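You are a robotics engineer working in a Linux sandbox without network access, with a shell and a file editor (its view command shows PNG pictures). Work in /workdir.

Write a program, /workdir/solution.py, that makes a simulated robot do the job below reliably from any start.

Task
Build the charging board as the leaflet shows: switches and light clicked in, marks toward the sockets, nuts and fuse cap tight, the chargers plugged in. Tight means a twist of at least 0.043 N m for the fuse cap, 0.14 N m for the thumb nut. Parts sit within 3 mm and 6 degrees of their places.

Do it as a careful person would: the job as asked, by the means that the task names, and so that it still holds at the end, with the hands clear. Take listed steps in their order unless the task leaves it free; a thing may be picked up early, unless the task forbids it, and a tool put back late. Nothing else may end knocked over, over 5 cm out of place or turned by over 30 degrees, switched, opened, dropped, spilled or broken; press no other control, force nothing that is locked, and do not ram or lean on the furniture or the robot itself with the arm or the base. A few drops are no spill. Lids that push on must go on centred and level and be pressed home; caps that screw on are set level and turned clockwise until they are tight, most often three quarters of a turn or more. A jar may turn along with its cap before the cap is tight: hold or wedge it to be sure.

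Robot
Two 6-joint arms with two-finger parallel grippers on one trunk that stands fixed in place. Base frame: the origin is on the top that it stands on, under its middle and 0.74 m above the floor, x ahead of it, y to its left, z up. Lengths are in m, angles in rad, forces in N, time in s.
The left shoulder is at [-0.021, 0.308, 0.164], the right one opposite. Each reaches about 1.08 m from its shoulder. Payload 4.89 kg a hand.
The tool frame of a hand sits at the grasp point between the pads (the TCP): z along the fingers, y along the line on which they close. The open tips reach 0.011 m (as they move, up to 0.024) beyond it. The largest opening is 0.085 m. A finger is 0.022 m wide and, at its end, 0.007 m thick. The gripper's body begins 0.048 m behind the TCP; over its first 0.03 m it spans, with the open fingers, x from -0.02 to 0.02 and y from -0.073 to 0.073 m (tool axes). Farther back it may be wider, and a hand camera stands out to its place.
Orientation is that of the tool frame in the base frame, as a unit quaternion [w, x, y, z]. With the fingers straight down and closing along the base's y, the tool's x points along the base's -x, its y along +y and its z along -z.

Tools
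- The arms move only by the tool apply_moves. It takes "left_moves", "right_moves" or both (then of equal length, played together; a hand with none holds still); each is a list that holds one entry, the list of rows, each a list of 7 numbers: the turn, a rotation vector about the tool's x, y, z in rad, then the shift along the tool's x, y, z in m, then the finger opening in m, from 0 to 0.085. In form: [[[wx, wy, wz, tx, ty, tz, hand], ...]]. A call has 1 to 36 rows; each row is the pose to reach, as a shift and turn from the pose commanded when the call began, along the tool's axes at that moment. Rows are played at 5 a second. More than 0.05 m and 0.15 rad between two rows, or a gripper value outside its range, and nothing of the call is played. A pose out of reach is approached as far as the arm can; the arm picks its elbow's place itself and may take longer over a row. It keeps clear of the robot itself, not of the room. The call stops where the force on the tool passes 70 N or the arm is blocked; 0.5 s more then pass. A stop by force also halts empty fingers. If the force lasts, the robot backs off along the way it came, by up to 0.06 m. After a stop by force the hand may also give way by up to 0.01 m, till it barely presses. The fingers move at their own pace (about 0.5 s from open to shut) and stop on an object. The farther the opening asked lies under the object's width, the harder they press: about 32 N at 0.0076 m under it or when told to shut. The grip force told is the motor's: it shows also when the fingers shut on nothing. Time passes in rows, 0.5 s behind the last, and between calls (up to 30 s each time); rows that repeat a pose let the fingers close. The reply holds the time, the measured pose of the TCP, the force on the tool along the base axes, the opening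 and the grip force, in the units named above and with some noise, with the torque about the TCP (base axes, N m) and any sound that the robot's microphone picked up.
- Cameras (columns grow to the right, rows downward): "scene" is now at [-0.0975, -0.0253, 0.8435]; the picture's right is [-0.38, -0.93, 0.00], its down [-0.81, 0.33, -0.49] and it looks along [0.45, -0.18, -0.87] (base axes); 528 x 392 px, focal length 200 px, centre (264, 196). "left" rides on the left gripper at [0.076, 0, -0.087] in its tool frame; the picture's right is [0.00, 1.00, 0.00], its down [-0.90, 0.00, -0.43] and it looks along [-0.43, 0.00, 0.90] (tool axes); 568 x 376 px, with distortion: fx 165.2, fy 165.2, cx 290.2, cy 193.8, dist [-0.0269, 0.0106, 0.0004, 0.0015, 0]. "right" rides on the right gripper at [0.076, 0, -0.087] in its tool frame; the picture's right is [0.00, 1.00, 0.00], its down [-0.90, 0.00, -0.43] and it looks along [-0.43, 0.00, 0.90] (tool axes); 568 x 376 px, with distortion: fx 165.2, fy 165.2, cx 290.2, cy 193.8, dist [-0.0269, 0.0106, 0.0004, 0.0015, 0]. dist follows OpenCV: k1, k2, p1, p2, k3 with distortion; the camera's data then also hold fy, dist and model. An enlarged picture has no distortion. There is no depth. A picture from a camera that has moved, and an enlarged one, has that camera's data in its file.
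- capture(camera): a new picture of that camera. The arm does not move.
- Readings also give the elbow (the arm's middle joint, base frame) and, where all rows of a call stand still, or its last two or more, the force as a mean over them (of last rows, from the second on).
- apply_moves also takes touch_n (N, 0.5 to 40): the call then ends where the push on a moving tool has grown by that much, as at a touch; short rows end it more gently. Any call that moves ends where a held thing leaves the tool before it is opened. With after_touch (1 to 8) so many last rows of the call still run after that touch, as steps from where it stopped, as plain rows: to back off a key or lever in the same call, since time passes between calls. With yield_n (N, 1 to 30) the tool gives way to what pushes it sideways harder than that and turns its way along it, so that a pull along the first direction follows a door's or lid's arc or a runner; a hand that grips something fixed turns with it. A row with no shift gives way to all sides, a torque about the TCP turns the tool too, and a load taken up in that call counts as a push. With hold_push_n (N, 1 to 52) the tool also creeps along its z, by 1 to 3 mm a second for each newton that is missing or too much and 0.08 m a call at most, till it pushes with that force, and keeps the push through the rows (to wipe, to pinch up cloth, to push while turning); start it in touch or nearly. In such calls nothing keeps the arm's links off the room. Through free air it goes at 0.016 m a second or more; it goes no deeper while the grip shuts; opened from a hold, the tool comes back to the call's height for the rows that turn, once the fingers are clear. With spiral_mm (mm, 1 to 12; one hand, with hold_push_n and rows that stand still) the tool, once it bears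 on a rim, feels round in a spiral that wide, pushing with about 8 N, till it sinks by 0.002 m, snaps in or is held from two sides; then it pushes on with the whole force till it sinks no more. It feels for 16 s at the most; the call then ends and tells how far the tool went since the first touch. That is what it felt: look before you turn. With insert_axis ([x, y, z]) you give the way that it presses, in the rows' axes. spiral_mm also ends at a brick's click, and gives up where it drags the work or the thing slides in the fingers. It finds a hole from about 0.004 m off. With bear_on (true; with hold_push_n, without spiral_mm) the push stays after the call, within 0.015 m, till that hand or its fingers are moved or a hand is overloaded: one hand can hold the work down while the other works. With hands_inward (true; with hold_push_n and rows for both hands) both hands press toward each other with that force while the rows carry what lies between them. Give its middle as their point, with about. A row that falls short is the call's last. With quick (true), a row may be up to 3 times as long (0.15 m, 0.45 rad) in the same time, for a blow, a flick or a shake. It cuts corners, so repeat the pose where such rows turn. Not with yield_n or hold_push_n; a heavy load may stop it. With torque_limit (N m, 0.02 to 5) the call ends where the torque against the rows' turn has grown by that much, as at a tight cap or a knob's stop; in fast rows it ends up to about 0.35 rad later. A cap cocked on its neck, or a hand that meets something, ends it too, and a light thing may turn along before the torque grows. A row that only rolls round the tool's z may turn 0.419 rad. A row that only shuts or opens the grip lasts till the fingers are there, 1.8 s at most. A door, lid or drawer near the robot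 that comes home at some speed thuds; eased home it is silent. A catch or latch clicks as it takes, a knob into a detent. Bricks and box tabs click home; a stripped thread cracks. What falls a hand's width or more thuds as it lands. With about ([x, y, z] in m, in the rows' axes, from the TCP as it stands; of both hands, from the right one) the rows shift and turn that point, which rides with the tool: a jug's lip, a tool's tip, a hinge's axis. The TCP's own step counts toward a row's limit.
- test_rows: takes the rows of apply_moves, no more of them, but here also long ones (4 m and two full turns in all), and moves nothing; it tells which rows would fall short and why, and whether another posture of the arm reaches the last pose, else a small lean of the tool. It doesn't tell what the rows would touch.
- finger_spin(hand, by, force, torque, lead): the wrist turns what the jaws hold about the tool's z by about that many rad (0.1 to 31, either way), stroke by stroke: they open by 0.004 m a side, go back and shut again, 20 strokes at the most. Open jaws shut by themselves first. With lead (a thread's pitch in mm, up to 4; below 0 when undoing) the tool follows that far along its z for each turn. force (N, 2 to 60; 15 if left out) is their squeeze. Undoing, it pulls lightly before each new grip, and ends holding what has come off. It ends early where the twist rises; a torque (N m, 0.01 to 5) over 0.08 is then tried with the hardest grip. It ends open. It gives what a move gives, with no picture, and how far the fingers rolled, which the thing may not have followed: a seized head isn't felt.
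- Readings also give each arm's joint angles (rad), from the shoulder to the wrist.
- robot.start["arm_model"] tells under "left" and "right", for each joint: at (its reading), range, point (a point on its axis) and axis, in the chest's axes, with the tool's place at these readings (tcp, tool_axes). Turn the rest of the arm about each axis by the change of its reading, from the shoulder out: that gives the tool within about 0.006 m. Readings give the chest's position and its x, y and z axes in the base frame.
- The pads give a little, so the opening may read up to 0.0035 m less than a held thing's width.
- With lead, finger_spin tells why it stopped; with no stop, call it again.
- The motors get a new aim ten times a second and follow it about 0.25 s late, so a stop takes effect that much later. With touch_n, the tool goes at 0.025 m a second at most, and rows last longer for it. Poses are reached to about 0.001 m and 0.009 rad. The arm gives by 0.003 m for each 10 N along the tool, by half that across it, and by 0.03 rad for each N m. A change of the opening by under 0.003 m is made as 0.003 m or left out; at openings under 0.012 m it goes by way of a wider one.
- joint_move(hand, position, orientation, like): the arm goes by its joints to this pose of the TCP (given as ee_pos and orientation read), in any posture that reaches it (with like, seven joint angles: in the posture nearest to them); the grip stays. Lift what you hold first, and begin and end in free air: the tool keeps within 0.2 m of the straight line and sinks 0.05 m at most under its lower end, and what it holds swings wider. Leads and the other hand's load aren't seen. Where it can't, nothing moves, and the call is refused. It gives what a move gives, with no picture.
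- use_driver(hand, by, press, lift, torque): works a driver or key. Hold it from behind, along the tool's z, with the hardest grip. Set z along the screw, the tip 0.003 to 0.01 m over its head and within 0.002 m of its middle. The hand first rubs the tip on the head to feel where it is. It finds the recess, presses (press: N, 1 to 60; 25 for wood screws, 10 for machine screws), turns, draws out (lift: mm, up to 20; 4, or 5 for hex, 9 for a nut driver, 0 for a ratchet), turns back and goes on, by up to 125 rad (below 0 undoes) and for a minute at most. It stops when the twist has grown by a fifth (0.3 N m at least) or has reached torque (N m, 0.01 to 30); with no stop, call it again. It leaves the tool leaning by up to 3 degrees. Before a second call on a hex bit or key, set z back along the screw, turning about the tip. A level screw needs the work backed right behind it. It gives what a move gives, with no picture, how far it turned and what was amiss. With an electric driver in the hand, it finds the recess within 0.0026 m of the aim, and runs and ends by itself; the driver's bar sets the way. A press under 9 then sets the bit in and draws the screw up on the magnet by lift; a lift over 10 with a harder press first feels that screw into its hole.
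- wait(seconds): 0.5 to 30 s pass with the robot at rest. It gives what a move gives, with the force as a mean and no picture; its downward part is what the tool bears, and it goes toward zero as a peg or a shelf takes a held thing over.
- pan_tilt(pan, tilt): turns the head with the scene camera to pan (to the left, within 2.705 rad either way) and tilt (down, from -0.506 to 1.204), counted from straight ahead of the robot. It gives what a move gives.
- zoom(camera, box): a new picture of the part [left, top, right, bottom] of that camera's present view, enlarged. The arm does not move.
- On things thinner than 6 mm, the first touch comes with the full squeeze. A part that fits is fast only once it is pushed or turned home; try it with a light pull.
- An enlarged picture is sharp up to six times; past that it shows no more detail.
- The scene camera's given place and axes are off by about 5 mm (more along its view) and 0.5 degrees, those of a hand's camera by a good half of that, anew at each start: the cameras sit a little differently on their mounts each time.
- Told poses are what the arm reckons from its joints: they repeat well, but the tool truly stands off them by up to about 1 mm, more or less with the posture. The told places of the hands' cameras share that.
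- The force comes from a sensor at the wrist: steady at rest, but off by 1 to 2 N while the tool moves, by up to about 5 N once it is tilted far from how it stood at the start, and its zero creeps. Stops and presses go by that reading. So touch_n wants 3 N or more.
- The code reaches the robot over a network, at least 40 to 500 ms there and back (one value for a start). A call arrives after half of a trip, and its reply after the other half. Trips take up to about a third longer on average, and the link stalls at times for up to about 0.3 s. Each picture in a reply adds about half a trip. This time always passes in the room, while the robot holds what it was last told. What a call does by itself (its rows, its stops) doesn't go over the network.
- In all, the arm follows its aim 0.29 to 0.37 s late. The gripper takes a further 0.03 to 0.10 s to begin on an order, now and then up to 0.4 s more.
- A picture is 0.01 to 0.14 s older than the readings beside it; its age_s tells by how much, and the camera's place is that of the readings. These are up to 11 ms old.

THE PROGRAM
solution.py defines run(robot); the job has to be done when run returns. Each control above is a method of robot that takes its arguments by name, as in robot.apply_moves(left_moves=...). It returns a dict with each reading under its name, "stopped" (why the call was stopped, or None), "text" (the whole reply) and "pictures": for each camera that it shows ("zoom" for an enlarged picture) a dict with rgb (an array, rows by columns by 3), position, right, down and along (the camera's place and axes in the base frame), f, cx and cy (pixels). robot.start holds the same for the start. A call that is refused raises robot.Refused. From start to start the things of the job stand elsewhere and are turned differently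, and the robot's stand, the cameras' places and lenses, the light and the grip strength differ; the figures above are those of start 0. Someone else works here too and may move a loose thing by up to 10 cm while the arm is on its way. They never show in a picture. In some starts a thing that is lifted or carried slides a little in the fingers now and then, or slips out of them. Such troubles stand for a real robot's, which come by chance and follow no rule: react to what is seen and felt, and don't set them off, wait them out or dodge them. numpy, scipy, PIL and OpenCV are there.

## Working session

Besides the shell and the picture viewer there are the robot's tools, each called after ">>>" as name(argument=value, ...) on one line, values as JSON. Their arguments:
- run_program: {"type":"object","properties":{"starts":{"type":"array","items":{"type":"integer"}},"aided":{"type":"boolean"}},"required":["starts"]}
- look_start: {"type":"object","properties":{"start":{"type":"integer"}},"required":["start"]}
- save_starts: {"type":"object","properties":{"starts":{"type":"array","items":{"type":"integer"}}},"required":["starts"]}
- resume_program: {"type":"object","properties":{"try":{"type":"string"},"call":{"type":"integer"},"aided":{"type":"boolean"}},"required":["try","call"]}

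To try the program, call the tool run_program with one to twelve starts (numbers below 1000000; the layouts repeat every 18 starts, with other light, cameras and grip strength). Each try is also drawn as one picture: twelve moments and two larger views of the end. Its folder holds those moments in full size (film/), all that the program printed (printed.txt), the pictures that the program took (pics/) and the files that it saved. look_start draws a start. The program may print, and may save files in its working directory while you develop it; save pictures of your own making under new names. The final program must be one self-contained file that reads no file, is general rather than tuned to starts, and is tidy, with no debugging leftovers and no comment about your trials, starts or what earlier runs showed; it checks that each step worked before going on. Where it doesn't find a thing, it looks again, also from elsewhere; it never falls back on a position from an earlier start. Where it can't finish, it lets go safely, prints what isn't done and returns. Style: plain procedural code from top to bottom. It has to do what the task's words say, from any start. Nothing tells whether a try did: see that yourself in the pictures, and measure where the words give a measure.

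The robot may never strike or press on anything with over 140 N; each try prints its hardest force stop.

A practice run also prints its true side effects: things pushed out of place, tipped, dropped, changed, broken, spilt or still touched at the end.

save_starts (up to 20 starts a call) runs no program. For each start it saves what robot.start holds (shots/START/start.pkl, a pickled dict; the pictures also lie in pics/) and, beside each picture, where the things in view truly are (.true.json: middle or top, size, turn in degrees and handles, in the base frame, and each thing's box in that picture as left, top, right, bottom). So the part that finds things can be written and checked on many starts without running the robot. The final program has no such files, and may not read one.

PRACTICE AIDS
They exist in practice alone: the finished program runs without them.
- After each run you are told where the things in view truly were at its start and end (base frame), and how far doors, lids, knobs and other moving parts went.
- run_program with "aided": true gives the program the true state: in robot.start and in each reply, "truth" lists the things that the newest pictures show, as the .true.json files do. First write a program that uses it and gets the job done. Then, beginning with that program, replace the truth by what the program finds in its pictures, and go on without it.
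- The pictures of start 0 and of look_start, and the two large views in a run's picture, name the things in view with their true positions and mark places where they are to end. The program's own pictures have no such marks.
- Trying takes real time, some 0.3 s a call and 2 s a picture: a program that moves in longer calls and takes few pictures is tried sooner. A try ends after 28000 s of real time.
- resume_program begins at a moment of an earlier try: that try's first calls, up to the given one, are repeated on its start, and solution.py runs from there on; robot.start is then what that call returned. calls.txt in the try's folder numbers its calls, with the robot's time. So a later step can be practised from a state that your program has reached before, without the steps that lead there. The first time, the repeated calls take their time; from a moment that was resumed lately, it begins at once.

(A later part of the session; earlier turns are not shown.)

```bash
cd /workdir; cat src/10_poses.py src/20_models.py src/40_arm.py
```

```text
"""Build the charging board of the leaflet: sockets, switches, light, cover, nuts, fuse, cap and chargers.

Things are found by matching small solid models to the pictures. A part that lies wrongly, or where
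no upright grip reaches it, is first set down upright on a free spot (a charger in the wooden rack).
It is then taken from above, lined up with its place in the hand's own picture, and pushed or
screwed home. Poses are 4 x 4 matrices in the base frame.
"""
import re
from itertools import product

import cv2
import numpy as np
from scipy.sparse.csgraph import dijkstra
from scipy.spatial import ConvexHull
from scipy.spatial.transform import Rotation

PI = np.pi
EX, EY, EZ = np.eye(3)
MM = 0.001


# ---------------------------------------------------------------- poses

def turn(vector):
    """Rotation matrix of a rotation vector."""
    return cv2.Rodrigues(np.asarray(vector, float))[0]


def turn_vector(matrix):
    return Rotation.from_matrix(matrix[:3, :3]).as_rotvec()


def pose(place=(0, 0, 0), rotation=None):
    T = np.eye(4)
    T[:3, 3] = place
    if rotation is not None:
        T[:3, :3] = rotation
    return T


def shift(x, y, z):
    return pose((x, y, z))


def spin(axis, angle):
    return pose(rotation=turn(axis * angle))


def inverse(T):
    return pose(-T[:3, :3].T @ T[:3, 3], T[:3, :3].T)


def carry(T, points):
    return np.asarray(points) @ T[:3, :3].T + T[:3, 3]


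def nudged(T, change):
    """T shifted by change[:3] and turned about its own origin by change[3:], in the outer axes."""
    return pose(T[:3, 3] + change[:3], turn(change[3:]) @ T[:3, :3])


def apart(A, B):
    """Distance and angle between two poses."""
    cosine = (np.trace(A[:3, :3].T @ B[:3, :3]) - 1) / 2
    return np.linalg.norm(A[:3, 3] - B[:3, 3]), np.arccos(np.clip(cosine, -1, 1))


# ---------------------------------------------------------------- shapes of the things (mm)

# Colours, and how dark and how light each may look beside the table (natural logarithm).
GREY, WHITE, BLACK, GLOSS, SHADE, WINDOW, BRASS, DULL, RED, ORANGE, BROWN, WALL, WOOD, GROOVE, STEEL, BORE = range(16)
PALETTE = np.array([(85, 90, 93), (184, 185, 182), (29, 29, 30), (40, 40, 41), (93, 92, 83), (57, 59, 62), (127, 97, 47), (51, 39, 17),
                    (147, 42, 37), (161, 89, 32), (90, 59, 42), (52, 32, 21), (137, 108, 71), (74, 57, 38), (127, 127, 121),
                    (8, 8, 8)], np.float32)
DARKEST = np.array([-0.08, 0.5, -2.5, -2.5, -0.5, -0.7, -1.2, -1.5, -0.6, -0.4, -0.6, -1.5, -0.6, -1.0, -0.2, -2.5], np.float32)
LIGHTEST = np.array([0.06, 0.95, -0.5, 0.15, 0.35, 0.0, 0.45, -0.3, -0.1, 0.15, -0.1, -0.3, 0.35, -0.1, 0.9, -1.0], np.float32)
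FILM = 0.02
FEET, BASE_TOP, FACE_TOP, COVER_TOP, RACK_TOP, STAND_TOP = 0.002, 0.036, 0.048, 0.008, 0.03, 0.013
COLUMNS = (-60, 0, 60, 120)
STUDS = ((-159, 4), (159, -4))
HOLDER = (-115, 33)


def block(x, y, width, depth, z0, z1, corner=0.0, edge=0.0):
    """Corner points of a box, with its upright edges (corner) or all its edges (edge) rounded."""
    radius = max(corner, edge)
    arc = np.linspace(0, PI / 2, 5 if radius > 1.5 else 3 if radius else 1)
    points = []
    for lean in arc if edge else [0.0]:
        r = radius - edge * (1 - np.cos(lean))
        inset = edge * (1 - np.sin(lean))
        for sx, sy, z in ((sx, sy, z) for sx in (-1, 1) for sy in (-1, 1) for z in (z0 + inset, z1 - inset)):
            points += [(x + sx * (width / 2 - radius + r * np.cos(a)), y + sy * (depth / 2 - radius + r * np.sin(a)), z)
                       for a in arc]
    return np.array(points) * MM


def drum(x, y, *rings):
    """Points of an upright body of revolution; each ring is (diameter, height)."""
    angles = np.arange(24) * PI / 12
    return np.array([(x + d / 2 * np.cos(a), y + d / 2 * np.sin(a), z) for d, z in rings for a in angles]) * MM


def patch(x, y, width, depth, z):
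    return block(x, y, width, depth, z, z + FILM)


def spot(x, y, diameter, z):
    return drum(x, y, (diameter, z), (diameter, z + FILM))


def slanted(points):
    """Tips what lies above a switch's frame to the slope of its rocker."""
    return points - np.outer((points[:, 2] > 31 * MM) * points[:, 1] * 0.097, EZ)


def shape(solids, spacing=1.5):
    """A model made of convex solids (points, colour): their faces, and samples along their edges."""
    model = {"planes": [], "colours": [], "points": [], "bounds": [], "boxes": []}
    samples = []
    for points, colour in solids:
        hull = ConvexHull(points)
        normals = hull.equations[:, :3]
        middle, half = (points.max(0) + points.min(0)) / 2, np.ptp(points, axis=0) / 2
        model["planes"].append(hull.equations[np.unique(hull.equations.round(5), axis=0, return_index=True)[1]])
        model["colours"].append(colour)
        model["points"].append(points[hull.vertices])
        model["bounds"].append((middle, np.linalg.norm(points - middle, axis=1).max()))
        if half.min() > 0.8 * MM and colour != WINDOW:
            circular = np.linalg.norm((points - middle)[:, :2], axis=1).max() < 1.01 * half[:2].min()
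            model["boxes"].append((pose(middle), half, half[0] if circular else 0.0))
        for i, neighbours in enumerate(hull.neighbors):
            for k, j in enumerate(neighbours):
                bend = normals[i] @ normals[j]
                if j < i or bend > 0.9999:
                    continue
                a, b = points[np.delete(hull.simplices[i], k)]
                length = np.linalg.norm(b - a)
                count = int(length / (spacing * MM) + 0.7)
                samples += [(*(a + (b - a) * (n + 0.5) / count), *((b - a) / length), *normals[i], *normals[j], bend < 0.75)
                            for n in range(count)]
    model["edges"] = np.array(samples)
    model["hull"] = np.vstack(model["points"])[ConvexHull(np.vstack(model["points"])).vertices]
    model["middle"] = (model["hull"].max(0) + model["hull"].min(0)) / 2
    model["radius"] = np.linalg.norm(model["hull"] - model["middle"], axis=1).max()
    return model


def openings(socket, extra, z0, z1):
    """The pockets of the base, or the windows of the cover."""
    holes = [block(x, 33, socket, socket, z0, z1) for x in COLUMNS]
    holes += [block(x, -37, 22 + extra, 38 + extra, z0, z1) for x in COLUMNS]
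    return holes + [block(-112, -37, 34 + extra, 38 + extra, z0, z1), drum(-157, -45, (13.9 + extra, z0), (13.9 + extra, z1))]


def switch_shape(width, rocker, mark):
    return shape([(block(0, 0, width, 38, 0, 18, edge=0.8), BLACK), (block(0, 0, width, 38, 18, 30, edge=0.8), WHITE),
                  (slanted(block(0, 0, width - 4.3, 29.8, 29, 32.6)), rocker),
                  (slanted(block(0, 9.7, 10.1, 5.6, 32.6, 32.7)), mark)], 1.0)


def charger_shape(colour, sheen):
    """A charger; the sheen on its rounded edges makes it look that much smaller."""
    pins = [block(0, 11.1, 3.8, 7.8, -22.2, 0), block(11.1, -11.1, 6, 3.8, -17.4, 0), block(-11.1, -11.1, 6, 3.8, -17.4, 0)]
    port = [(patch(0, -7.5, 13.6, 6.6, 34), STEEL), (patch(0, -7.5, 11.6, 4.6, 34 + FILM), BLACK)]
    return shape([(block(0, 0, 42 - sheen, 44 - sheen, sheen / 2, 34 - sheen / 2, edge=4), colour)] + port + [(pin, BRASS) for pin in pins], 1.0)


def leaflet_shape():
    lean = spin(EX, np.arctan2(262, 147))
    model = shape([(carry(lean, block(0, 150, 424, 300, -1, 0)), WHITE)], 5.0)
    model["boxes"] = [(lean @ shift(0, 0.15, -0.01), np.array([0.217, 0.157, 0.015]), 0.0),
                      (shift(0, 0.17, 0.13), np.array([0.217, 0.035, 0.13]), 0.0)]
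    return model


MODELS = {
    "base": shape([(block(0, 0, 350, 136, 2, 36, corner=6), WHITE), (drum(*HOLDER, (15.9, 36), (15.9, 49)), BLACK)]
                  + [(drum(x, y, (5.9, 36), (5.9, 53), (4, 54)), BRASS) for x, y in STUDS]
                  + [(hole, SHADE) for hole in openings(50.8, 0.8, 36, 36 + FILM)], 2.0),
    "cover": shape([(block(0, 0, 350, 136, 0, 8, corner=6), BROWN), (block(23.5, -4.5, 221, 12, 8, 21), BROWN),
                    (patch(23.5, -4.5, 220.7, 11.3, 21), WHITE)] + [(spot(x, y, 7.6, 8), BLACK) for x, y in STUDS]
                   + [(hole, WINDOW) for hole in openings(45.2, 1.2, 0, 8 + FILM) + [drum(*HOLDER, (17.4, 0), (17.4, 8 + FILM))]], 2.0),
    "leaflet": leaflet_shape(),
    "rack": shape([(block(0, y, 260, 10, 0, 30, edge=0.8), WOOD) for y in (-23, 23)]
                  + [(block(0, y, 259, 2 * FILM, 4.5, 29.4), GROOVE) for y in (-18, 18)] + [(block(0, 0, 260, 36, 0, 4.5), GROOVE)], 2.0),
    "stand": shape([(block(0, 0, 40, 40, 0, 13, corner=1.2), WOOD)], 1.0),
    "socket": shape([(block(0, 0, 50, 50, 0, 18, corner=3), BLACK), (block(0, 0, 44.1, 44.1, 18, 30, corner=2.5), WHITE),
                     (patch(0, 11.1, 4.7, 8.7, 30), BLACK), (patch(11.1, -11.1, 7, 4.7, 30), BLACK),
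                     (patch(-11.1, -11.1, 7, 4.7, 30), BLACK)], 1.0),
    "main switch": switch_shape(34, RED, WHITE),
    "small switch": switch_shape(22, WHITE, RED),
    "pilot light": shape([(drum(0, 0, (11.7, 0), (13.6, 1), (13.6, 23.8)), BLACK),
                          (drum(0, 0, (13.8, 23.8), (13.8, 31.8), (7.7, 34.9)), ORANGE)], 1.0),
    "thumb nut": shape([(drum(0, 0, (16, 0), (16, 6.5)), DULL), (drum(0, 0, (22, 6.5), (22, 17)), DULL),
                        (spot(0, 0, 21.9, 17), BRASS), (spot(0, 0, 7.7, 17 + FILM), DULL)], 1.0),
    "fuse": shape([(drum(0, 0, (5.5, 0), (5.5, 25)), STEEL)], 0.7),
    "fuse cap": shape([(drum(0, 0, (24, 0), (24, 16.8), (20, 19)), BLACK), (spot(0, 0, 17.5, -FILM), BORE)], 1.0),
    "white charger": charger_shape(WHITE, 0),
    "black charger": charger_shape(BLACK, 0.8),
}
COUNTS = {"base": 1, "cover": 1, "leaflet": 1, "rack": 1, "stand": 1, "socket": 4, "main switch": 1, "small switch": 4,
          "pilot light": 1, "thumb nut": 2, "fuse": 1, "fuse cap": 1, "white charger": 2, "black charger": 2}
LARGE = ("leaflet", "cover", "base", "rack")
ROUND = ("pilot light", "thumb nut", "fuse", "fuse cap")
CHARGERS = ("white charger", "black charger")
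FURNITURE = LARGE + ("stand",)
LYING = CHARGERS + ("small switch", "pilot light")

state = {}


# ---------------------------------------------------------------- the arms and what they must keep clear of
# A posture is (heading, reach, height, pitch, bend, roll): the first joint, the TCP's place in the arm's plane,
# the wrist's pitch in that plane, and the last two joints. The left arm is the mirror image of the right one.

HANDS = ("left", "right")
MIRROR = {"left": np.array([1.0, -1, 1]), "right": np.ones(3)}
FOOT = np.array([0.06, -0.42, 0.0])
SHOULDER = FOOT + 0.164 * EZ
UPPER, FORE, OFFSET, WRIST, TOOL = 0.425, 0.392, 0.134, 0.1, 0.2421
BULK = (0.008, 0.02, 0.012, 0.033, 0.018, 0.01, 0.008)
WIDEST = 0.085
PACE = np.array([2.4, 4.5, 4.5, 1.4, 1.4, 1.4])
MAST = [(shift(0, 0, 0.02), np.array([0.051, 0.051, 0.02]), 0.051),
        (shift(0, 0, 0.06), np.array([0.045, 0.035, 0.03]), 0.02),
        (shift(-0.028, 0, 0.097), np.array([0.096, 0.026, 0.011]), 0.0),
        (shift(-0.087, 0, 0.45) @ spin(EY, -0.204), np.array([0.02, 0.02, 0.36]), 0.02),
        (shift(-0.14, 0, 0.85), np.array([0.1, 0.1, 0.08]), 0.1)]
MAST += [(pose(FOOT * MIRROR[hand] + 0.02 * EZ), np.array([0.077, 0.077, 0.02]), 0.077) for hand in HANDS]


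def other(hand):
    return HANDS[hand == "left"]


def tip_reach(opening):
    """How far the finger tips stand beyond the TCP."""
    return np.sqrt(0.0575 ** 2 - (opening / 2 - 0.0055) ** 2) - 0.033


def postures(hand, tools):
    """The postures that give these tool poses."""
    tools = np.reshape(tools, (-1, 4, 4))
    place, x, z = (tools[:, :3, k] * MIRROR[hand] for k in (3, 0, 2))
    wrist = place - TOOL * z - FOOT
    spread = np.maximum(np.hypot(wrist[:, 0], wrist[:, 1]), OFFSET)
    heading = (np.arctan2(wrist[:, 1], wrist[:, 0]) - np.arcsin(OFFSET / spread) + PI) % (2 * PI) - PI
    out = np.stack([np.cos(heading), np.sin(heading), 0 * heading], axis=1)
    pitch = np.arctan2(-np.sum(z * out, axis=1), -z[:, 2])
    bend = np.arccos(np.clip(np.sum(z * np.cross(EZ, out), axis=1), -1, 1))
    zero = np.outer(np.sin(pitch), EZ) - np.cos(pitch)[:, None] * out
    roll = np.arctan2(np.sum(x * np.cross(z, zero), axis=1), np.sum(x * zero, axis=1))
    return np.stack([heading, np.sum((place - FOOT) * out, axis=1), place[:, 2], pitch, bend, roll], axis=1)


def arm(hand, postures_):
    """For each posture: the tool's pose, the links as capsules (start, end, radius), and whether the joints allow it."""
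    heading, reach, height, pitch, bend, roll = np.reshape(postures_, (-1, 6)).T[:, :, None]
    out = np.cos(heading) * EX + np.sin(heading) * EY
    side = np.cross(EZ, out)
    ahead = np.cos(pitch) * out - np.sin(pitch) * EZ
    z = np.cos(bend) * side - np.sin(bend) * (np.sin(pitch) * out + np.cos(pitch) * EZ)
    x = -np.cos(roll) * ahead - np.sin(roll) * np.cross(z, ahead)
    place = FOOT + reach * out + (OFFSET + TOOL * np.cos(bend)) * side + height * EZ
    wrist = place - TOOL * z
    knee = wrist - WRIST * ahead - OFFSET * side
    far, high = np.sum((knee - SHOULDER) * out, axis=1, keepdims=True), (knee - SHOULDER)[:, 2:]
    fold = np.arccos(np.clip((far ** 2 + high ** 2 - UPPER ** 2 - FORE ** 2) / (2 * UPPER * FORE), -1, 1))
    lift = np.arctan2(far, high) - np.arctan2(FORE * np.sin(fold), UPPER + FORE * np.cos(fold))
    elbow = SHOULDER + UPPER * (np.sin(lift) * out + np.cos(lift) * EZ)
    joints = np.hstack([heading, lift, fold, lift + fold - pitch, bend, roll, far + WRIST * np.cos(pitch)])
    allowed = np.all((joints > (-2.92, -1.6, 0.25, -1.1, 0.35, -3.02, 0.07)) & (joints < (2.92, 1.9, 2.8, 4.7, 2.8, 3.02, 2)), axis=1)
    links = [(FOOT + 0 * out, SHOULDER + 0.02 * EZ + 0 * out, 0.064),
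             (SHOULDER + 0.04 * side, SHOULDER + 0.158 * side, 0.062),
             (SHOULDER + 0.138 * side, elbow + 0.138 * side, 0.052),
             (elbow + 0.02 * side, elbow + 0.15 * side, 0.062),
             (elbow + 0.007 * side, knee + 0.007 * side, 0.042),
             (knee - 0.013 * side, knee + 0.127 * side, 0.042),
             (wrist - 0.11 * ahead, wrist + 0.01 * ahead, 0.042),
             (wrist - 0.02 * z, wrist + 0.1 * z, 0.042)]
    mirror = MIRROR[hand]
    x, z = x * mirror, z * mirror
    tools = np.tile(np.eye(4), (len(x), 1, 1))
    tools[:, :3] = np.stack([x, np.cross(z, x), z, place * mirror], axis=2)
    return tools, [(a * mirror, b * mirror, radius) for a, b, radius in links], allowed


def effort(a, b):
    """About how many seconds an arm needs between postures."""
    return np.linalg.norm((a - b) * PACE, axis=-1)


def hand_balls(opening):
    """The gripper as balls (x, y, z, radius) in the tool frame."""
    tip, y = tip_reach(opening), opening / 2
    lever = np.array([0.057 + 0.1 * opening, -0.062 - 0.29 * opening])
    knuckle = np.array([y + 0.025, tip - 0.048])
    finger = [(x, y + 0.0035, tip - z, 0.0035) for x in (-0.0075, -0.0025, 0.0025, 0.0075) for z in (0.0035, 0.009, 0.016, 0.024, 0.032)]
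    finger += [(x, y + d, tip, 0.0) for x in (-0.011, 0.011) for d in (0, 0.007)]
    finger += [(x, y + 0.009, tip - z, 0.004) for x in (-0.004, 0.004) for z in (0.01, 0.018, 0.027)]
    finger += [(x, y + 0.01, tip - 0.044, 0.009) for x in (-0.009, 0.009)]
    finger += [(x, 0.5 * y + 0.011, 0.5 * tip - 0.061, 0.009) for x in (-0.012, 0.012)]
    finger += [(x, *(knuckle + (lever - knuckle) * k), 0.0085) for x in (-0.007, 0.007) for k in (0, 0.33, 0.67, 1)]
    finger += [(0, 0.012, -0.067, 0.02), (0, 0.024, -0.085, 0.021)]
    body = [(0, 0, -0.122, 0.041), (0.026, 0, -0.108, 0.013), (0.082, 0, -0.098, 0.021), (0.055, 0, -0.112, 0.012),
            (-0.041, 0, -0.095, 0.022), (-0.041, 0, -0.112, 0.022)]
    return np.vstack([finger, np.array(finger) * (1, -1, 1, 1), body])


def load_balls(kind, grip):
    """A held thing as balls in the tool frame; grip is its pose in that frame."""
    balls = []
    for frame, half, _ in MODELS[kind]["boxes"]:
        radius = min(half.min(), 0.004)
        step = 0.02 if kind in LARGE else 0.014
        axes = [np.linspace(radius - h, h - radius, int(2 * (h - radius) / step) + 2) for h in half]
        points = np.unique(np.stack(np.meshgrid(*axes), axis=-1).reshape(-1, 3), axis=0)
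        balls += [(*point, radius) for point in carry(grip @ frame, points)]
    return np.array(balls)


def boxes_of(things):
    """Boxes (frame, half size, corner radius) round these things."""
    return [(thing["T"] @ frame, half, corner) for thing in things for frame, half, corner in MODELS[thing["kind"]]["boxes"]]


def all_but(*skipped):
    return [thing for thing in state["things"] if not any(thing is o for o in skipped)]


def box_gaps(balls, boxes, within=0.04):
    """For each set of balls (set, ball, 4), its least gap to the boxes, up to within."""
    gaps = np.full(len(balls), within)
    if not len(boxes) or not len(balls):
        return gaps
    frames, halves = np.array([box[0] for box in boxes]), np.array([box[1] for box in boxes])
    extents = np.einsum("nij,nj->ni", np.abs(frames[:, :3, :3]), halves) + within
    lows, highs = frames[:, :3, 3] - extents, frames[:, :3, 3] + extents
    low, high = balls[..., :3] - balls[..., 3:], balls[..., :3] + balls[..., 3:]
    near = np.all((low.min(1)[:, None] < highs) & (high.max(1)[:, None] > lows), axis=2)
    for k in np.flatnonzero(near.any(0)):
        sets = np.flatnonzero(near[:, k])
        i, j = np.nonzero(low[sets, :, 2] < highs[k, 2])
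        chosen, corner = balls[sets[i], j], boxes[k][2]
        q = np.abs((chosen[:, :3] - frames[k, :3, 3]) @ frames[k, :3, :3]) - halves[k] + (corner, corner, 0)
        flat = np.hypot(np.maximum(q[:, 0], 0), np.maximum(q[:, 1], 0)) + np.minimum(q[:, :2].max(1), 0) - corner
        gap = np.hypot(np.maximum(flat, 0), np.maximum(q[:, 2], 0)) + np.minimum(np.maximum(flat, q[:, 2]), 0)
        np.minimum.at(gaps, sets[i], gap - chosen[:, 3])
    return gaps


def capsule_gaps(balls, capsules):
    """For each set of balls, its least gap to the capsules (one for all sets, or one for each)."""
    gaps = np.full(max([len(balls)] + [len(a) for a, _, _ in capsules]), np.inf)
    for a, b, radius in capsules:
        axis, offset = (b - a)[:, None], balls[..., :3] - a[:, None]
        along = np.clip(np.sum(offset * axis, axis=2) / np.sum(axis * axis, axis=2), 0, 1)
        gaps = np.minimum(gaps, (np.linalg.norm(offset - along[..., None] * axis, axis=2) - balls[..., 3]).min(1) - radius)
    return gaps


def placed(tools, balls):
    """Balls of the tool frame, for each tool pose."""
    points = np.einsum("nij,kj->nki", tools[:, :3, :3], balls[:, :3]) + tools[:, None, :3, 3]
    return np.concatenate([points, np.broadcast_to(balls[None, :, 3:], (*points.shape[:2], 1))], axis=2)


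def link_balls(links):
    balls = []
    for a, b, radius in links:
        for k in np.linspace(0, 1, int(np.linalg.norm(b[0] - a[0]) / (0.7 * radius)) + 2):
            balls.append(np.hstack([a + (b - a) * k, np.full((len(a), 1), radius)]))
    return np.stack(balls, axis=1)


def whole_arm(hand, postures_):
    """An arm with its empty hand, as capsules."""
    tools, links, _ = arm(hand, postures_)
    ends = [((0, 0, -0.1), (0, 0, -0.03), 0.045), ((0, -0.05, -0.06), (0, 0.05, -0.06), 0.045),
            ((0, -0.04, -0.005), (0, 0.04, -0.005), 0.03), ((-0.04, 0, -0.1), (0.08, 0, -0.1), 0.028)]
    return links + [(tools[:, :3] @ (*a, 1), tools[:, :3] @ (*b, 1), radius) for a, b, radius in ends]


def guarded(links):
    """An arm's capsules as wide as the robot reckons them when a hand comes near; it takes the foot for a ball."""
    middle, more = links[0][0] + 0.054 * EZ, (0.018, 0.012, 0.036) + (0.021,) * 9
    return [(middle, middle + MM * EZ, 0.1)] + [(a, b, radius + extra) for (a, b, radius), extra in zip(links, more)]


def slack(hand, postures_, balls, boxes, beside, margin, wary=0.006):
    """By how much each posture keeps more than the needed room; below zero it is not to be taken.

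    The balls of the hand and its load keep margin from the table and the boxes, and wary from the robot.
    The links keep a fixed room from all that (most at the bulky end of the forearm), from the wall and the mast,
    and from the capsules beside.
    Postures that the robot has turned down are shunned.
    """
    postures_ = np.reshape(postures_, (-1, 6))
    result = np.full(len(postures_), -1.0)
    allowed = np.flatnonzero(arm(hand, postures_)[2])
    for first in range(0, len(allowed), 300):
        chosen = allowed[first:first + 300]
        tools, links, _ = arm(hand, postures_[chosen])
        fingers, upper, lower = placed(tools, balls), link_balls(links[1:4]), link_balls(links[4:])
        limbs = np.concatenate([upper, lower], axis=1)
        bulk = link_balls([(a, b, radius + extra) for (a, b, radius), extra in zip(links[1:], BULK)])
        gaps = [box_gaps(fingers, boxes) - margin, (fingers[..., 2] - fingers[..., 3]).min(1) - margin,
                box_gaps(fingers, state["room"]) - 0.02, box_gaps(fingers, MAST) - 0.007 - wary,
                (capsule_gaps(fingers, guarded(links[:3]) + guarded(beside)) - wary) / 4, capsule_gaps(fingers, links[4:6]) - 0.02,
                box_gaps(bulk, boxes) - max(margin, 0.012), (bulk[..., 2] - bulk[..., 3]).min(1) - 0.012,
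                box_gaps(bulk, state["room"]) - 0.012, box_gaps(lower, MAST) - 0.018, box_gaps(upper, MAST, 0.09) - 0.046,
                capsule_gaps(limbs, beside) - 0.025,
                capsule_gaps(lower, links[:2]) - 0.034, capsule_gaps(link_balls(links[6:]), links[2:3]) - 0.036]
        gaps += [0.1 * (effort(postures_[chosen], barred) - 0.12) for barred in state["barred"][hand]]
        result[chosen] = np.min(gaps, axis=0)
    return result
```

```bash
cd /workdir; cat src/45_motion.py
```

```text
# ---------------------------------------------------------------- moving

CRUISE = 0.072
ROOM = 0.012


def note_reply(reply):
    """Keep the newest readings, and move what the hands hold along with them."""
    state["reply"] = {**state["reply"], "stopped": None, **reply}
    for hand in HANDS:
        if hand + "_ee_pos" in reply:
            w, x, y, z = reply[hand + "_orientation"]
            note_tool(hand, pose(reply[hand + "_ee_pos"], Rotation.from_quat([x, y, z, w]).as_matrix()))
    return state["reply"]


def note_tool(hand, T):
    state["tool"][hand] = T
    if hand in state["held"]:
        state["held"][hand]["T"] = T @ state["held"][hand]["grip"]


def call(control, **arguments):
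    return note_reply(getattr(state["robot"], control)(**arguments))


def tool(hand):
    return state["tool"][hand]


def posture(hand):
    return postures(hand, tool(hand))[0]


def gap(hand):
    """The measured opening of the fingers."""
    return float(np.clip(state["reply"][hand + "_opening"], 0, WIDEST))


def raised(T, height):
    return shift(0, 0, height) @ T


def line(A, B, step=0.02, swing=0.1):
    """Poses on the straight way from A to B."""
    change = np.concatenate([B[:3, 3] - A[:3, 3], turn_vector(B @ inverse(A))])
    count = int(max(np.linalg.norm(change[:3]) / step, np.linalg.norm(change[3:]) / swing)) + 1
    return [nudged(A, change * (k + 1) / count) for k in range(count)]


def rows_to(hand, tools, swing):
    """Rows for as many of these poses as one call can take, with at most swing between them; turns run on past a half turn."""
    rows = [np.zeros(7)]
    for step in inverse(tool(hand)) @ np.array(tools[:36]):
        short = turn_vector(step)
        long = short * (1 - 2 * PI / max(np.linalg.norm(short), 1e-9))
        nearer = min((short, long), key=lambda vector: np.linalg.norm(vector - rows[-1][:3]))
        if len(rows) > 1 and np.linalg.norm(nearer - rows[-1][:3]) > swing:
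            break
        rows.append(np.array([*nearer, *step[:3, 3], state["opening"][hand]]))
    return np.array(rows[1:])


def play(hand, tools, opening=None, **options):
    """Lead the tool through these poses; gives why it was stopped, or None."""
    if opening is not None:
        state["opening"][hand] = float(np.clip(opening, 0, WIDEST))
    stopped = None
    while len(tools) and not stopped:
        tools = line(tool(hand), tools[0], 0.047, 0.14) + tools[1:]
        rows = rows_to(hand, tools, 0.148)
        stopped = call("apply_moves", **{hand + "_moves": [rows.tolist()]}, **options)["stopped"]
        if not options and apart(tool(hand), tools[len(rows) - 1])[0] > 0.015:
            stopped = stopped or "it fell short"
        tools = tools[len(rows):]
    return stopped


def accepted(hand, way, end=()):
    """Ask the robot whether it can lead the tool along a way and its end, and bar a posture that it turns down."""
    tools = way[::-len(way) // 26][::-1] + list(end)[::-max(len(end), 1) // 10][::-1]
    found = re.search(r"\(row (\d+)", call("test_rows", **{hand + "_moves": [rows_to(hand, tools, 0.8).tolist()]})["text"])
    if found:
        state["barred"][hand].append(postures(hand, tools[int(found[1]) - 1])[0])
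    return not found


def set_fingers(hand, opening):
    """Open or shut the fingers where they stand."""
    play(hand, [tool(hand)], opening)


def stump(hand):
    """The part of an arm that cannot get out of the way, as capsules."""
    return arm(hand, np.zeros(6))[1][:1]


def transit_slack(hand, postures_, balls, boxes, beside):
    """Like slack, for postures on the way: these keep more room, and the hand stays above loose things."""
    tools = arm(hand, postures_)[0]
    lowest = (tools[:, 2, :3] @ balls[:, :3].T + tools[:, 2, 3:] - balls[:, 3]).min(1)
    return np.minimum(slack(hand, postures_, balls, boxes, beside, ROOM), (lowest - state["cruise"]) / 4)


def between(a, b, step=0.05):
    """Postures on the straight way from a to b."""
    count = int(np.abs((b - a) * PACE).max() / step) + 1
    return a + (b - a) * np.arange(1, count + 1)[:, None] / count


def find_way(start, goal, room, spreads):
    """The corners of a short way between two postures on which room(postures) is not negative, or None.

    Near its ends the way may be as cramped as they are. Detours are sought as far out as spreads says,
    and with the arm drawn in.
    """
    def free(a, b):
        way = between(a, b)
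        needed = np.min([min(room_, 0) * np.clip(1.5 - np.abs((way - end) * PACE).max(1) / 0.4, 0, 1.05)
                         for end, room_ in zip((start, goal), ends)], axis=0)
        return all(np.all(room(way[::-stride]) >= needed[::-stride]) for stride in (6, 1))

    ends = room(np.array([start, goal]))
    if ends[1] < -0.009:
        return None
    if free(start, goal):
        return [start, goal]
    random = np.random.default_rng(0)
    for spread in spreads:
        nodes = start + (goal - start) * np.clip(random.uniform(-0.3, 1.3, (400, 1)) + random.normal(0, 0.3 * spread, (400, 6)), 0, 1)
        nodes += random.normal(size=(400, 6)) * spread * (0.3, 0.15, 0, 0.3, 0.3, 0.5) * random.uniform(size=(400, 1))
        nodes[::2, (1, 3, 4)] = random.normal((0.27, 0, PI / 2), (0.05, 0.2, 0.3), (200, 3))
        nodes[:, 2] += random.uniform(0, 0.15 + 0.15 * spread, 400)
        nodes = np.vstack([start, goal, nodes[room(nodes) > 0.005][:100]])
        costs = effort(nodes[:, None], nodes) + 0.2
        checked = set()
        for _ in range(250):
            lengths, before = dijkstra(costs, indices=0, return_predecessors=True)
            if np.isinf(lengths[1]):
                break
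            way = [1]
            while way[0]:
                way.insert(0, before[way[0]])
            for leg in zip(way, way[1:]):
                if leg not in checked and not free(*nodes[list(leg)]):
                    costs[leg] = costs[leg[::-1]] = np.inf
                    break
                checked.add(leg)
            else:
                return list(nodes[way])
    return None


def way_rows(hand, corners):
    """Tool poses along a way, as far apart as rows may be, with a rest at each corner."""
    rows = []
    for a, b in zip(corners, corners[1:]):
        tools = arm(hand, np.vstack([a, between(a, b, 0.02)]))[0]
        steps = [max(np.array(apart(A, B)) / (0.044, 0.13)) for A, B in zip(tools, tools[1:])]
        covered = np.concatenate([[0], np.cumsum(steps)])
        shares = np.interp(np.linspace(0, covered[-1], int(covered[-1]) + 2)[1:], covered, np.linspace(0, 1, len(covered)))
        leg = list(arm(hand, a + (b - a) * shares[:, None])[0])
        rows += leg + leg[-1:]
    return rows


def rise(hand, low, balls, room):
    """The lowest pose straight above low from which the hand can travel, but no higher than it keeps clear of the robot."""
    tops = [raised(low, height) for height in np.arange(0, 0.25, 0.01)]
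    own = slack(hand, postures(hand, tops), balls, [], stump(other(hand)), -1.0)
    free = np.minimum.accumulate(own) > min(own[0], 0) - 0.003
    return tops[np.argmax(np.minimum(room(postures(hand, tops)), 0.0005)[free])]


def perches(hand):
    """Postures in which an idle arm can wait, the nearest first."""
    now = posture(hand)
    grid = np.array([(heading, reach, height, 0, PI / 2, np.clip(now[5], -2.8, 2.8)) for heading in np.arange(-2.8, 1.21, 0.2)
                     for reach in (0.25, 0.4, 0.55, 0.7) for height in (0.35, 0.5)])
    grid = grid[slack(hand, grid, hand_balls(WIDEST), boxes_of(state["things"]), whole_arm(other(hand), posture(other(hand))), 0.03) > 0]
    return grid[np.argsort(effort(grid, now))]


def make_room(hand, tools):
    """Move this arm, if need be, out of the way of the other one, which is to pass through these poses."""
    swept = link_balls(whole_arm(other(hand), postures(other(hand), tools))).reshape(1, -1, 4)
    if capsule_gaps(swept, whole_arm(hand, posture(hand))[1:])[0] > 0.035:
        return True
    choices = perches(hand)
    gaps = capsule_gaps(swept, whole_arm(hand, choices)[1:])
    order = np.argsort(effort(choices, posture(hand)) + 80 * np.maximum(0.1 - gaps, 0))
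    return perch(hand, choices[order[gaps[order] > 0.025]])


def back_off(hand):
    """Draw an arm away from the other one's side."""
    choices = perches(hand)
    away = arm(hand, choices)[0][:, 1, 3] * -MIRROR[hand][1]
    perch(hand, choices[np.argsort(effort(choices, posture(hand)) + 30 * np.maximum(0.35 - away, 0))])


def route(hand, goal, beside, spreads=(0.3, 1.0, 2.0)):
    """Tool poses from here straight up and across, to the lowest pose over goal that is fit for travel; or None."""
    load = state["held"].get(hand)
    balls = np.vstack([hand_balls(gap(hand)), load_balls(load["kind"], load["grip"])]) if load else hand_balls(max(gap(hand), state["opening"][hand]))
    boxes = boxes_of(all_but(load))

    def room(postures_):
        return transit_slack(hand, postures_, balls, boxes, beside)

    here = tool(hand)
    first, last = rise(hand, here, balls, room), rise(hand, goal, balls, room)
    corners = find_way(*postures(hand, [first, last]), room, spreads)
    if corners is None:
        return None
    up = line(here, first) + [first] if apart(here, first)[0] > 0.002 else []
    return up + way_rows(hand, corners)


def follow(hand, tools, opening=None):
    stopped = play(hand, tools, opening)
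    distance, angle = apart(tool(hand), tools[-1])
    if stopped or distance > 0.01 or angle > 0.06:
        raise RuntimeError(f"the {hand} arm did not arrive: {stopped or 'it fell short'}")


def perch(hand, goals):
    """Move an idle arm to one of the first of these postures, round the other arm as it stands; tells whether there was a way."""
    beside = whole_arm(other(hand), posture(other(hand)))
    for spreads, count in (((), 2), ((0.5,), 2), ((), 15), ((1.0, 2.0), 2)):
        for goal in arm(hand, goals[:count])[0]:
            tools = route(hand, goal, beside, spreads)
            if tools and accepted(hand, tools):
                follow(hand, tools)
                return True
    return False


def get_over(hand, goal, least=0.0):
    """Bring the tool over goal, at least so high; the other arm makes room for that, and for the way down.

    Tells whether there was a way; if not, the goal is barred.
    """
    for _ in range(4):
        tools = route(hand, raised(goal, least), stump(other(hand)))
        down = line(tools[-1], goal, 0.015) if tools else []
        if not tools or any(effort(postures(hand, down), barred).min() < 0.05 for barred in state["barred"][hand]):
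            break
        if not make_room(other(hand), tools + down):
            back_off(hand)
        elif accepted(hand, tools, down):
            state["busy"] = hand
            follow(hand, tools)
            return True
    state["barred"][hand].append(postures(hand, goal)[0])
    return False


def travel(hand, goal):
    if not get_over(hand, goal):
        raise RuntimeError(f"the {hand} arm finds no way")


def descent(hand, goal):
    """Poses that go level till over goal, and then down to it."""
    over = raised(goal, max(tool(hand)[2, 3] - goal[2, 3], 0))
    return line(tool(hand), over) + line(over, goal) + [goal]


def lower(hand, goal, touch=5.0):
    """Go gently down to goal or to a touch; gives how far above it the tool ended."""
    play(hand, descent(hand, goal), touch_n=touch)
    return tool(hand)[2, 3] - goal[2, 3]


def lift(hand, height):
    follow(hand, line(tool(hand), raised(tool(hand), height)))
```

```bash
cd /workdir; cat src/50_vision.py
```

```text
# ---------------------------------------------------------------- pictures

POLE = [(np.array([a]), np.array([b]), radius) for a, b, radius in (
    ((0, 0, 0.01), (0, 0, 0.04), 0.056), ((-0.105, 0, 0.097), (0.045, 0, 0.097), 0.033), ((-0.015, 0, 0.1), (-0.14, 0, 0.7), 0.025))]


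def told_view(raw):
    """The camera's pose as the robot tells it."""
    axes = np.stack([raw["right"], raw["down"], raw["along"]], axis=1)
    return pose(raw["position"], Rotation.from_matrix(axes).as_matrix())


def view(picture):
    """The camera's true pose, as far as it is known."""
    return picture["told"] @ state["mount"][picture["camera"]]


def project(picture, points):
    """Pixel places of points."""
    v = carry(inverse(view(picture)), points)
    return v[..., :2] / np.maximum(v[..., 2:], 1e-3) * picture["f"] + picture["centre"]


def unproject(picture, pixels, height=0.0):
    """The points at that height that these pixels show."""
    T = view(picture)
    flat = (np.asarray(pixels) - picture["centre"]) / picture["f"]
    rays = flat @ T[:3, :2].T + T[:3, 2]
    return T[:3, 3] + rays * (height - T[2, 3]) / np.minimum(rays[..., 2:], -0.02)


def robot_depth(picture):
    """For each pixel, how far off it shows the robot itself; far where it does not."""
    balls = [link_balls(POLE)[0]] + [np.column_stack([drum(60, y, (120, 18)), np.full(24, 0.024)]) for y in (-420, 420)]
    for hand in HANDS:
        balls += [link_balls(arm(hand, posture(hand))[1])[0] + (0, 0, 0, 0.012),
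                  placed(tool(hand)[None], hand_balls(gap(hand)))[0] + (0, 0, 0, 0.0007 if hand == picture["camera"] else 0.012)]
    balls = np.vstack(balls)
    v = carry(inverse(view(picture)), balls[:, :3])
    reach = np.linalg.norm(v, axis=1)
    depth = np.full(picture["rgb"].shape[:2], 9, np.float32)
    for k in np.argsort(-reach):
        if v[k, 2] > balls[k, 3] + 0.002:
            axis = v[k] / reach[k]
            across = np.cross(axis, EY) / np.linalg.norm(np.cross(axis, EY))
            ring = drum(0, 0, (2000 * balls[k, 3] * reach[k] / np.sqrt(reach[k] ** 2 - balls[k, 3] ** 2), 0))
            rim = carry(view(picture), v[k] + ring[:, :2] @ [across, np.cross(axis, across)])
            cv2.fillConvexPoly(depth, np.clip(project(picture, rim), -9999, 9999).round().astype(np.int32), float(reach[k]))
    return depth


def prepare(camera, raw):
    """A camera's picture with what the matching needs."""
    picture = {"camera": camera, "told": told_view(raw), "rgb": raw["rgb"], "f": raw["f"],
               "centre": np.array([raw["cx"], raw["cy"]]) - 0.5,
               "root": cv2.GaussianBlur(np.sqrt(raw["rgb"].astype(np.float32)), (0, 0), 0.9)}
    picture["robot"] = robot_depth(picture)
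    return picture


def take(hand, points):
    """A picture from a hand's camera, enlarged to show these points."""
    raw = state["robot"].start["pictures"][hand]
    size = np.array(raw["rgb"].shape[1::-1])
    v = carry(inverse(tool(hand) @ state["eye"][hand]), points)
    flat = np.clip(v[:, :2] / np.maximum(v[:, 2:], 0.01), -2, 2)
    pixels = flat * (1 + raw["dist"][0] * np.minimum(np.sum(flat ** 2, axis=1, keepdims=True), 1)) * raw["f"] + (raw["cx"], raw["cy"])
    pixels = np.clip(pixels, 0, size)
    half = size / 2 * np.clip(np.max((np.ptp(pixels, axis=0) + 8) / size), 1 / 6, 0.9)
    middle = np.clip((pixels.min(0) + pixels.max(0)) / 2, half, size - half)
    box = np.concatenate([middle - half, middle + half]).round().astype(int).tolist()
    raw = call("zoom", camera=hand, box=box)["pictures"]["zoom"]
    note_tool(hand, told_view(raw) @ inverse(state["eye"][hand]))
    return prepare(hand, raw)


def middle_of(thing):
    return carry(thing["T"], MODELS[thing["kind"]]["middle"])


def outline(thing, margin=0.0):
    """Points round a thing."""
    points = carry(thing["T"], MODELS[thing["kind"]]["hull"])
    return (points[:, None] + margin * np.array([EX, -EX, EY, -EY])).reshape(-1, 3) if margin else points


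def meet(thing, eye, ways):
    """For rays from eye along these ways: how far off each first meets the thing, and the colour there."""
    model, local, rays = MODELS[thing["kind"]], carry(inverse(thing["T"]), eye), ways @ thing["T"][:3, :3]
    distances, colours = np.full(len(ways), np.inf), np.full(len(ways), GREY)
    for planes, colour, (middle, radius) in zip(model["planes"], model["colours"], model["bounds"]):
        near = np.flatnonzero((middle - local) @ (middle - local) - (rays @ (middle - local)) ** 2 < radius ** 2)
        if not len(near):
            continue
        heights = planes[:, :3] @ local + planes[:, 3]
        closing = -(planes[:, :3] / np.where(np.abs(heights) < 1e-9, 1e-9, heights)[:, None]) @ rays[near].T
        enter, leave = closing[heights > 0].min(0, initial=1e9), closing[heights <= 0].max(0, initial=1e-9)
        hit = (enter > leave) & (enter * np.minimum(distances[near], 1e6) > 1)
        near = near[hit]
        distances[near], colours[near] = 1 / enter[hit], colour
        if colour == BLACK and hit.any():
            faces = planes[heights > 0][closing[heights > 0][:, hit].argmin(0), :3]
            colours[near[faces @ thing["T"][2, :3] > 0.95]] = GLOSS
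        if colour == WINDOW:
            through = local[2] + rays[near, 2] / leave[hit] < FILM * MM
            distances[near], colours[near] = np.where(through, 1e3, 1 / leave[hit]), np.where(through, WINDOW, WALL)
    return distances, colours


def cast(things, eye, targets):
    """For rays from eye through targets: where each first meets a thing, as a share of the way, and the colour there."""
    nearest, colours = np.full(len(targets), np.inf), np.full(len(targets), GREY)
    reach = np.linalg.norm(targets - eye, axis=1)
    ways = (targets - eye) / reach[:, None]
    for thing in things:
        towards = middle_of(thing) - eye
        aimed = np.flatnonzero(towards @ towards - np.maximum(ways @ towards, 0) ** 2 < MODELS[thing["kind"]]["radius"] ** 2)
        if len(aimed):
            distances, seen = meet(thing, eye, ways[aimed])
            first = distances < nearest[aimed]
            nearest[aimed[first]], colours[aimed[first]] = distances[first], seen[first]
    return nearest / reach, colours


# ---------------------------------------------------------------- fitting things to the edges in pictures

def parts_on(thing):
    return [part for part in state["things"] if part.get("on") is thing]


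def visible_edges(picture, thing, others, most=600):
    """The edge samples in view of a thing and of what is fitted to it.

    Gives points and tangents in the thing's frame, and the colour step that is due across each.
    """
    pieces = []
    for part in [thing] + parts_on(thing):
        points, tangents, step = own_edges(picture, part, others, most if part is thing or part["kind"] in LARGE else most // 6)
        frame = inverse(thing["T"]) @ part["T"]
        pieces.append((carry(frame, points), tangents @ frame[:3, :3].T, step))
    return [np.vstack(piece) for piece in zip(*pieces)]


def own_edges(picture, thing, others, most):
    eye, T = view(picture)[:3, 3], thing["T"]
    edges = MODELS[thing["kind"]]["edges"]
    front = [np.sum((edges[:, :3] - carry(inverse(T), eye)) * edges[:, k:k + 3], axis=1) < 0 for k in (6, 9)]
    edges = edges[(front[0] != front[1]) | (front[0] & (edges[:, 12] > 0))]
    pixels = project(picture, carry(T, edges[:, :3])).round().astype(int)
    inside = np.all((pixels > 4) & (pixels < np.array(picture["rgb"].shape[1::-1]) - 5), axis=1)
    edges, pixels = edges[inside], pixels[inside]
    edges = edges[picture["robot"][pixels[:, 1], pixels[:, 0]] > np.linalg.norm(carry(T, edges[:, :3]) - eye, axis=1)]
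    edges = edges[np.linspace(0, len(edges) - 1, min(most, len(edges))).astype(int)]
    points = carry(T, edges[:, :3])
    across = np.cross(points - eye, edges[:, 3:6] @ T[:3, :3].T)
    reach, lengths = np.linalg.norm(points - eye, axis=1), np.linalg.norm(across, axis=1)
    across *= (np.maximum(0.4 * MM, 0.8 * reach / picture["f"]) / np.maximum(lengths, 1e-9))[:, None]
    others = [o for o in others if o is not thing]
    depth, colours = (a.reshape(3, -1) for a in cast([thing] + others, eye, np.vstack([points, points + across, points - across])))
    beside = cast(others, eye, np.vstack([points + 3 * across, points - 3 * across]))[0].reshape(2, -1).min(0)
    keep = ((1 - depth[0]) * reach < 0.6 * MM) & ((1 - beside) * reach < 4 * MM) & (lengths > 0.25 * reach)
    step = np.sqrt(PALETTE[colours[1]]) - np.sqrt(PALETTE[colours[2]])
    return edges[keep, :3], edges[keep, 3:6], step[keep]


def find_edges(picture, T, edges, reach):
    """For each edge sample: its normal in the picture, the offset along it to the best edge within reach pixels, and its strength."""
    points, tangents, step = edges
    pixels = project(picture, carry(T, points))
    along = project(picture, carry(T, points + 1e-4 * tangents)) - pixels
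    normals = along[:, ::-1] * (-1, 1) / np.maximum(np.linalg.norm(along, axis=1, keepdims=True), 1e-9)
    offsets = np.arange(-reach - 1, reach + 1.01, 0.5)
    spots = (pixels + offsets[:, None, None] * normals).astype(np.float32)
    profile = cv2.remap(picture["root"], spots[..., 0], spots[..., 1], cv2.INTER_LINEAR, borderMode=cv2.BORDER_REPLICATE)
    change, size = profile[2:] - profile[:-2], np.linalg.norm(step, axis=1)
    signed, plain = np.sum(change * step, axis=2) / np.maximum(size, 1e-6), np.linalg.norm(change, axis=2)
    strength = np.where(size > 1.5, np.maximum(signed, 0.3 * plain), 0.6 * plain)
    peak = (strength[1:-1] >= strength[:-2]) & (strength[1:-1] > strength[2:])
    merit = np.sqrt(strength[1:-1]) * peak * np.exp(-(offsets[2:-2, None] / reach) ** 2)
    best, n = merit.argmax(0) + 1, np.arange(len(pixels))
    a, b, c = strength[best - 1, n], strength[best, n], strength[best + 1, n]
    fine = np.clip(0.25 * (a - c) / np.minimum(a - 2 * b + c, -1e-9), -0.25, 0.25)
    return normals, offsets[best + 1] + fine, b * (merit.max(0) > 0)


def edge_terms(picture, thing, edges, reach):
    """The offsets to the picture's edges, their weights, and how they answer to a shift and turn of the thing."""
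    normals, offsets, strength = find_edges(picture, thing["T"], edges, reach)
    T, points = view(picture), carry(thing["T"], edges[0])
    v = carry(inverse(T), points)
    slope = np.column_stack([normals, -np.sum(normals * v[:, :2], axis=1) / v[:, 2]]) * picture["f"] / v[:, 2:] @ T[:3, :3].T
    weights = np.minimum(strength / 0.35, 1) * (strength > 0.06) / (1 + (offsets / (0.25 * reach)) ** 2) ** 2 / 4
    of_thing = np.hstack([slope, np.cross(points - thing["T"][:3, 3], slope)])
    of_camera = -np.hstack([slope @ T[:3, :3], np.cross(points - T[:3, 3], slope) @ T[:3, :3]])
    return offsets, weights, of_thing, of_camera


def flat(slide=0.01, swing=0.2):
    """The freedom of a thing that rests on a level top: each row is a likely shift and turn."""
    return np.diag([slide, slide, 0, 0, 0, swing])[[0, 1, 5]]


def fit(pictures, loose, error, others, mount=0.0):
    """Move things, given as (thing, freedom), till their edges lie on those of the pictures.

    They may be off by error to begin with. With mount, the pictures' camera is set right too.
    """
    bounds = np.cumsum([6 + 3 * len(pictures)] + [len(freedom) for _, freedom in loose])
    total = np.zeros(bounds[-1])
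    play_of_mount, wobble = mount * np.array([1, 1, 1, 2, 2, 2]), 0.1 * mount
    for turn_ in range(9):
        normal, pull = np.eye(len(total)), -total
        if turn_ % 3 == 0:
            edges = [[visible_edges(picture, thing, others) for thing, _ in loose] for picture in pictures]
        for i, picture in enumerate(pictures):
            for k, (thing, freedom) in enumerate(loose):
                if len(edges[i][k][0]) < 6:
                    continue
                scale = picture["f"] / np.linalg.norm(thing["T"][:3, 3] - view(picture)[:3, 3])
                reach = np.ceil(np.clip(1.5 * error * scale * 0.65 ** turn_, 2, 40))
                offsets, weights, of_thing, of_camera = edge_terms(picture, thing, edges[i][k], reach)
                terms = np.hstack([of_camera * play_of_mount, of_camera[:, :3] * wobble, of_thing @ freedom.T])
                which = np.r_[:6, 6 + 3 * i:9 + 3 * i, bounds[k]:bounds[k + 1]]
                normal[np.ix_(which, which)] += terms.T @ (terms * weights[:, None])
                pull[which] += terms.T @ (weights * offsets)
        change = np.linalg.solve(normal, pull)
        total += change
        poses = [nudged(thing["T"], change[bounds[k]:bounds[k + 1]] @ freedom) for k, (thing, freedom) in enumerate(loose)]
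        for (thing, _), T in zip(loose, poses):
            place(thing, T)
        if mount:
            camera = pictures[0]["camera"]
            state["mount"][camera] = state["mount"][camera] @ nudged(np.eye(4), change[:6] * play_of_mount)
            for i, picture in enumerate(pictures):
                picture["told"] = picture["told"] @ pose(change[6 + 3 * i:9 + 3 * i] * wobble)


def scan(picture, thing, freedom, step, others):
    """Of all poses within the freedom of a thing, about step apart, the one whose edges the picture shows best."""
    points, tangents, due = visible_edges(picture, thing, others, 400)
    clear = np.linalg.norm(due, axis=1) > 2.5
    if clear.sum() < 12:
        return thing["T"]
    across = np.cross(points - carry(inverse(thing["T"]), view(picture)[:3, 3]), tangents)
    across *= 0.7 * step / np.linalg.norm(across, axis=1, keepdims=True)
    sides = np.stack([points + across, points - across])[:, clear] @ thing["T"][:3, :3].T
    counts = (np.linalg.norm(freedom * np.repeat([1, MODELS[thing["kind"]]["radius"]], 3), axis=1) / step).astype(int)
    changes = np.stack(np.meshgrid(*(np.arange(-n, n + 1) / max(n, 1) for n in counts)), axis=-1).reshape(-1, len(counts)) @ freedom
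    scores = []
    for batch in np.array_split(changes, len(changes) // 1000 + 1):
        turns, places = Rotation.from_rotvec(batch[:, 3:]).as_matrix(), thing["T"][:3, 3] + batch[:, None, :3]
        a, b = (pixels_at(picture["root"], project(picture, side @ turns.transpose(0, 2, 1) + places)) for side in sides)
        scores += list(np.clip(np.sum((a - b) * due[clear], axis=2) / np.sum(due[clear] ** 2, axis=1), -0.1, 0.3).mean(1))
    return nudged(thing["T"], changes[np.argmax(scores)])


def in_view(picture, thing):
    """The share of a thing that the picture shows."""
    points = outline(thing)
    depth = pixels_at(picture["robot"], project(picture, points)[None])[0]
    return np.mean(depth > np.linalg.norm(points - view(picture)[:3, 3], axis=1))


def support(picture, thing, others):
    """The share of a thing's clear edges that the picture bears out; zero if too few are in view."""
    edges = visible_edges(picture, thing, others)
    clear = np.linalg.norm(edges[2], axis=1) > 2.5
    if clear.sum() < 12:
        return 0.0
    scale = picture["f"] / np.linalg.norm(thing["T"][:3, 3] - view(picture)[:3, 3])
    allowed = max(1.0, max(0.6 * MM, 0.007 * MODELS[thing["kind"]]["radius"]) * scale)
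    _, offsets, strength = find_edges(picture, thing["T"], [part[clear] for part in edges], np.ceil(2 * allowed))
    return np.mean((np.abs(offsets) < allowed) & (strength > 0.2))


def place(thing, T):
    """Give a thing a new pose; what is fitted to it goes along."""
    for part in parts_on(thing):
        place(part, T @ inverse(thing["T"]) @ part["T"])
    thing["T"] = T
    for hand, held in state["held"].items():
        if held is thing:
            thing["grip"] = inverse(tool(hand)) @ T
```

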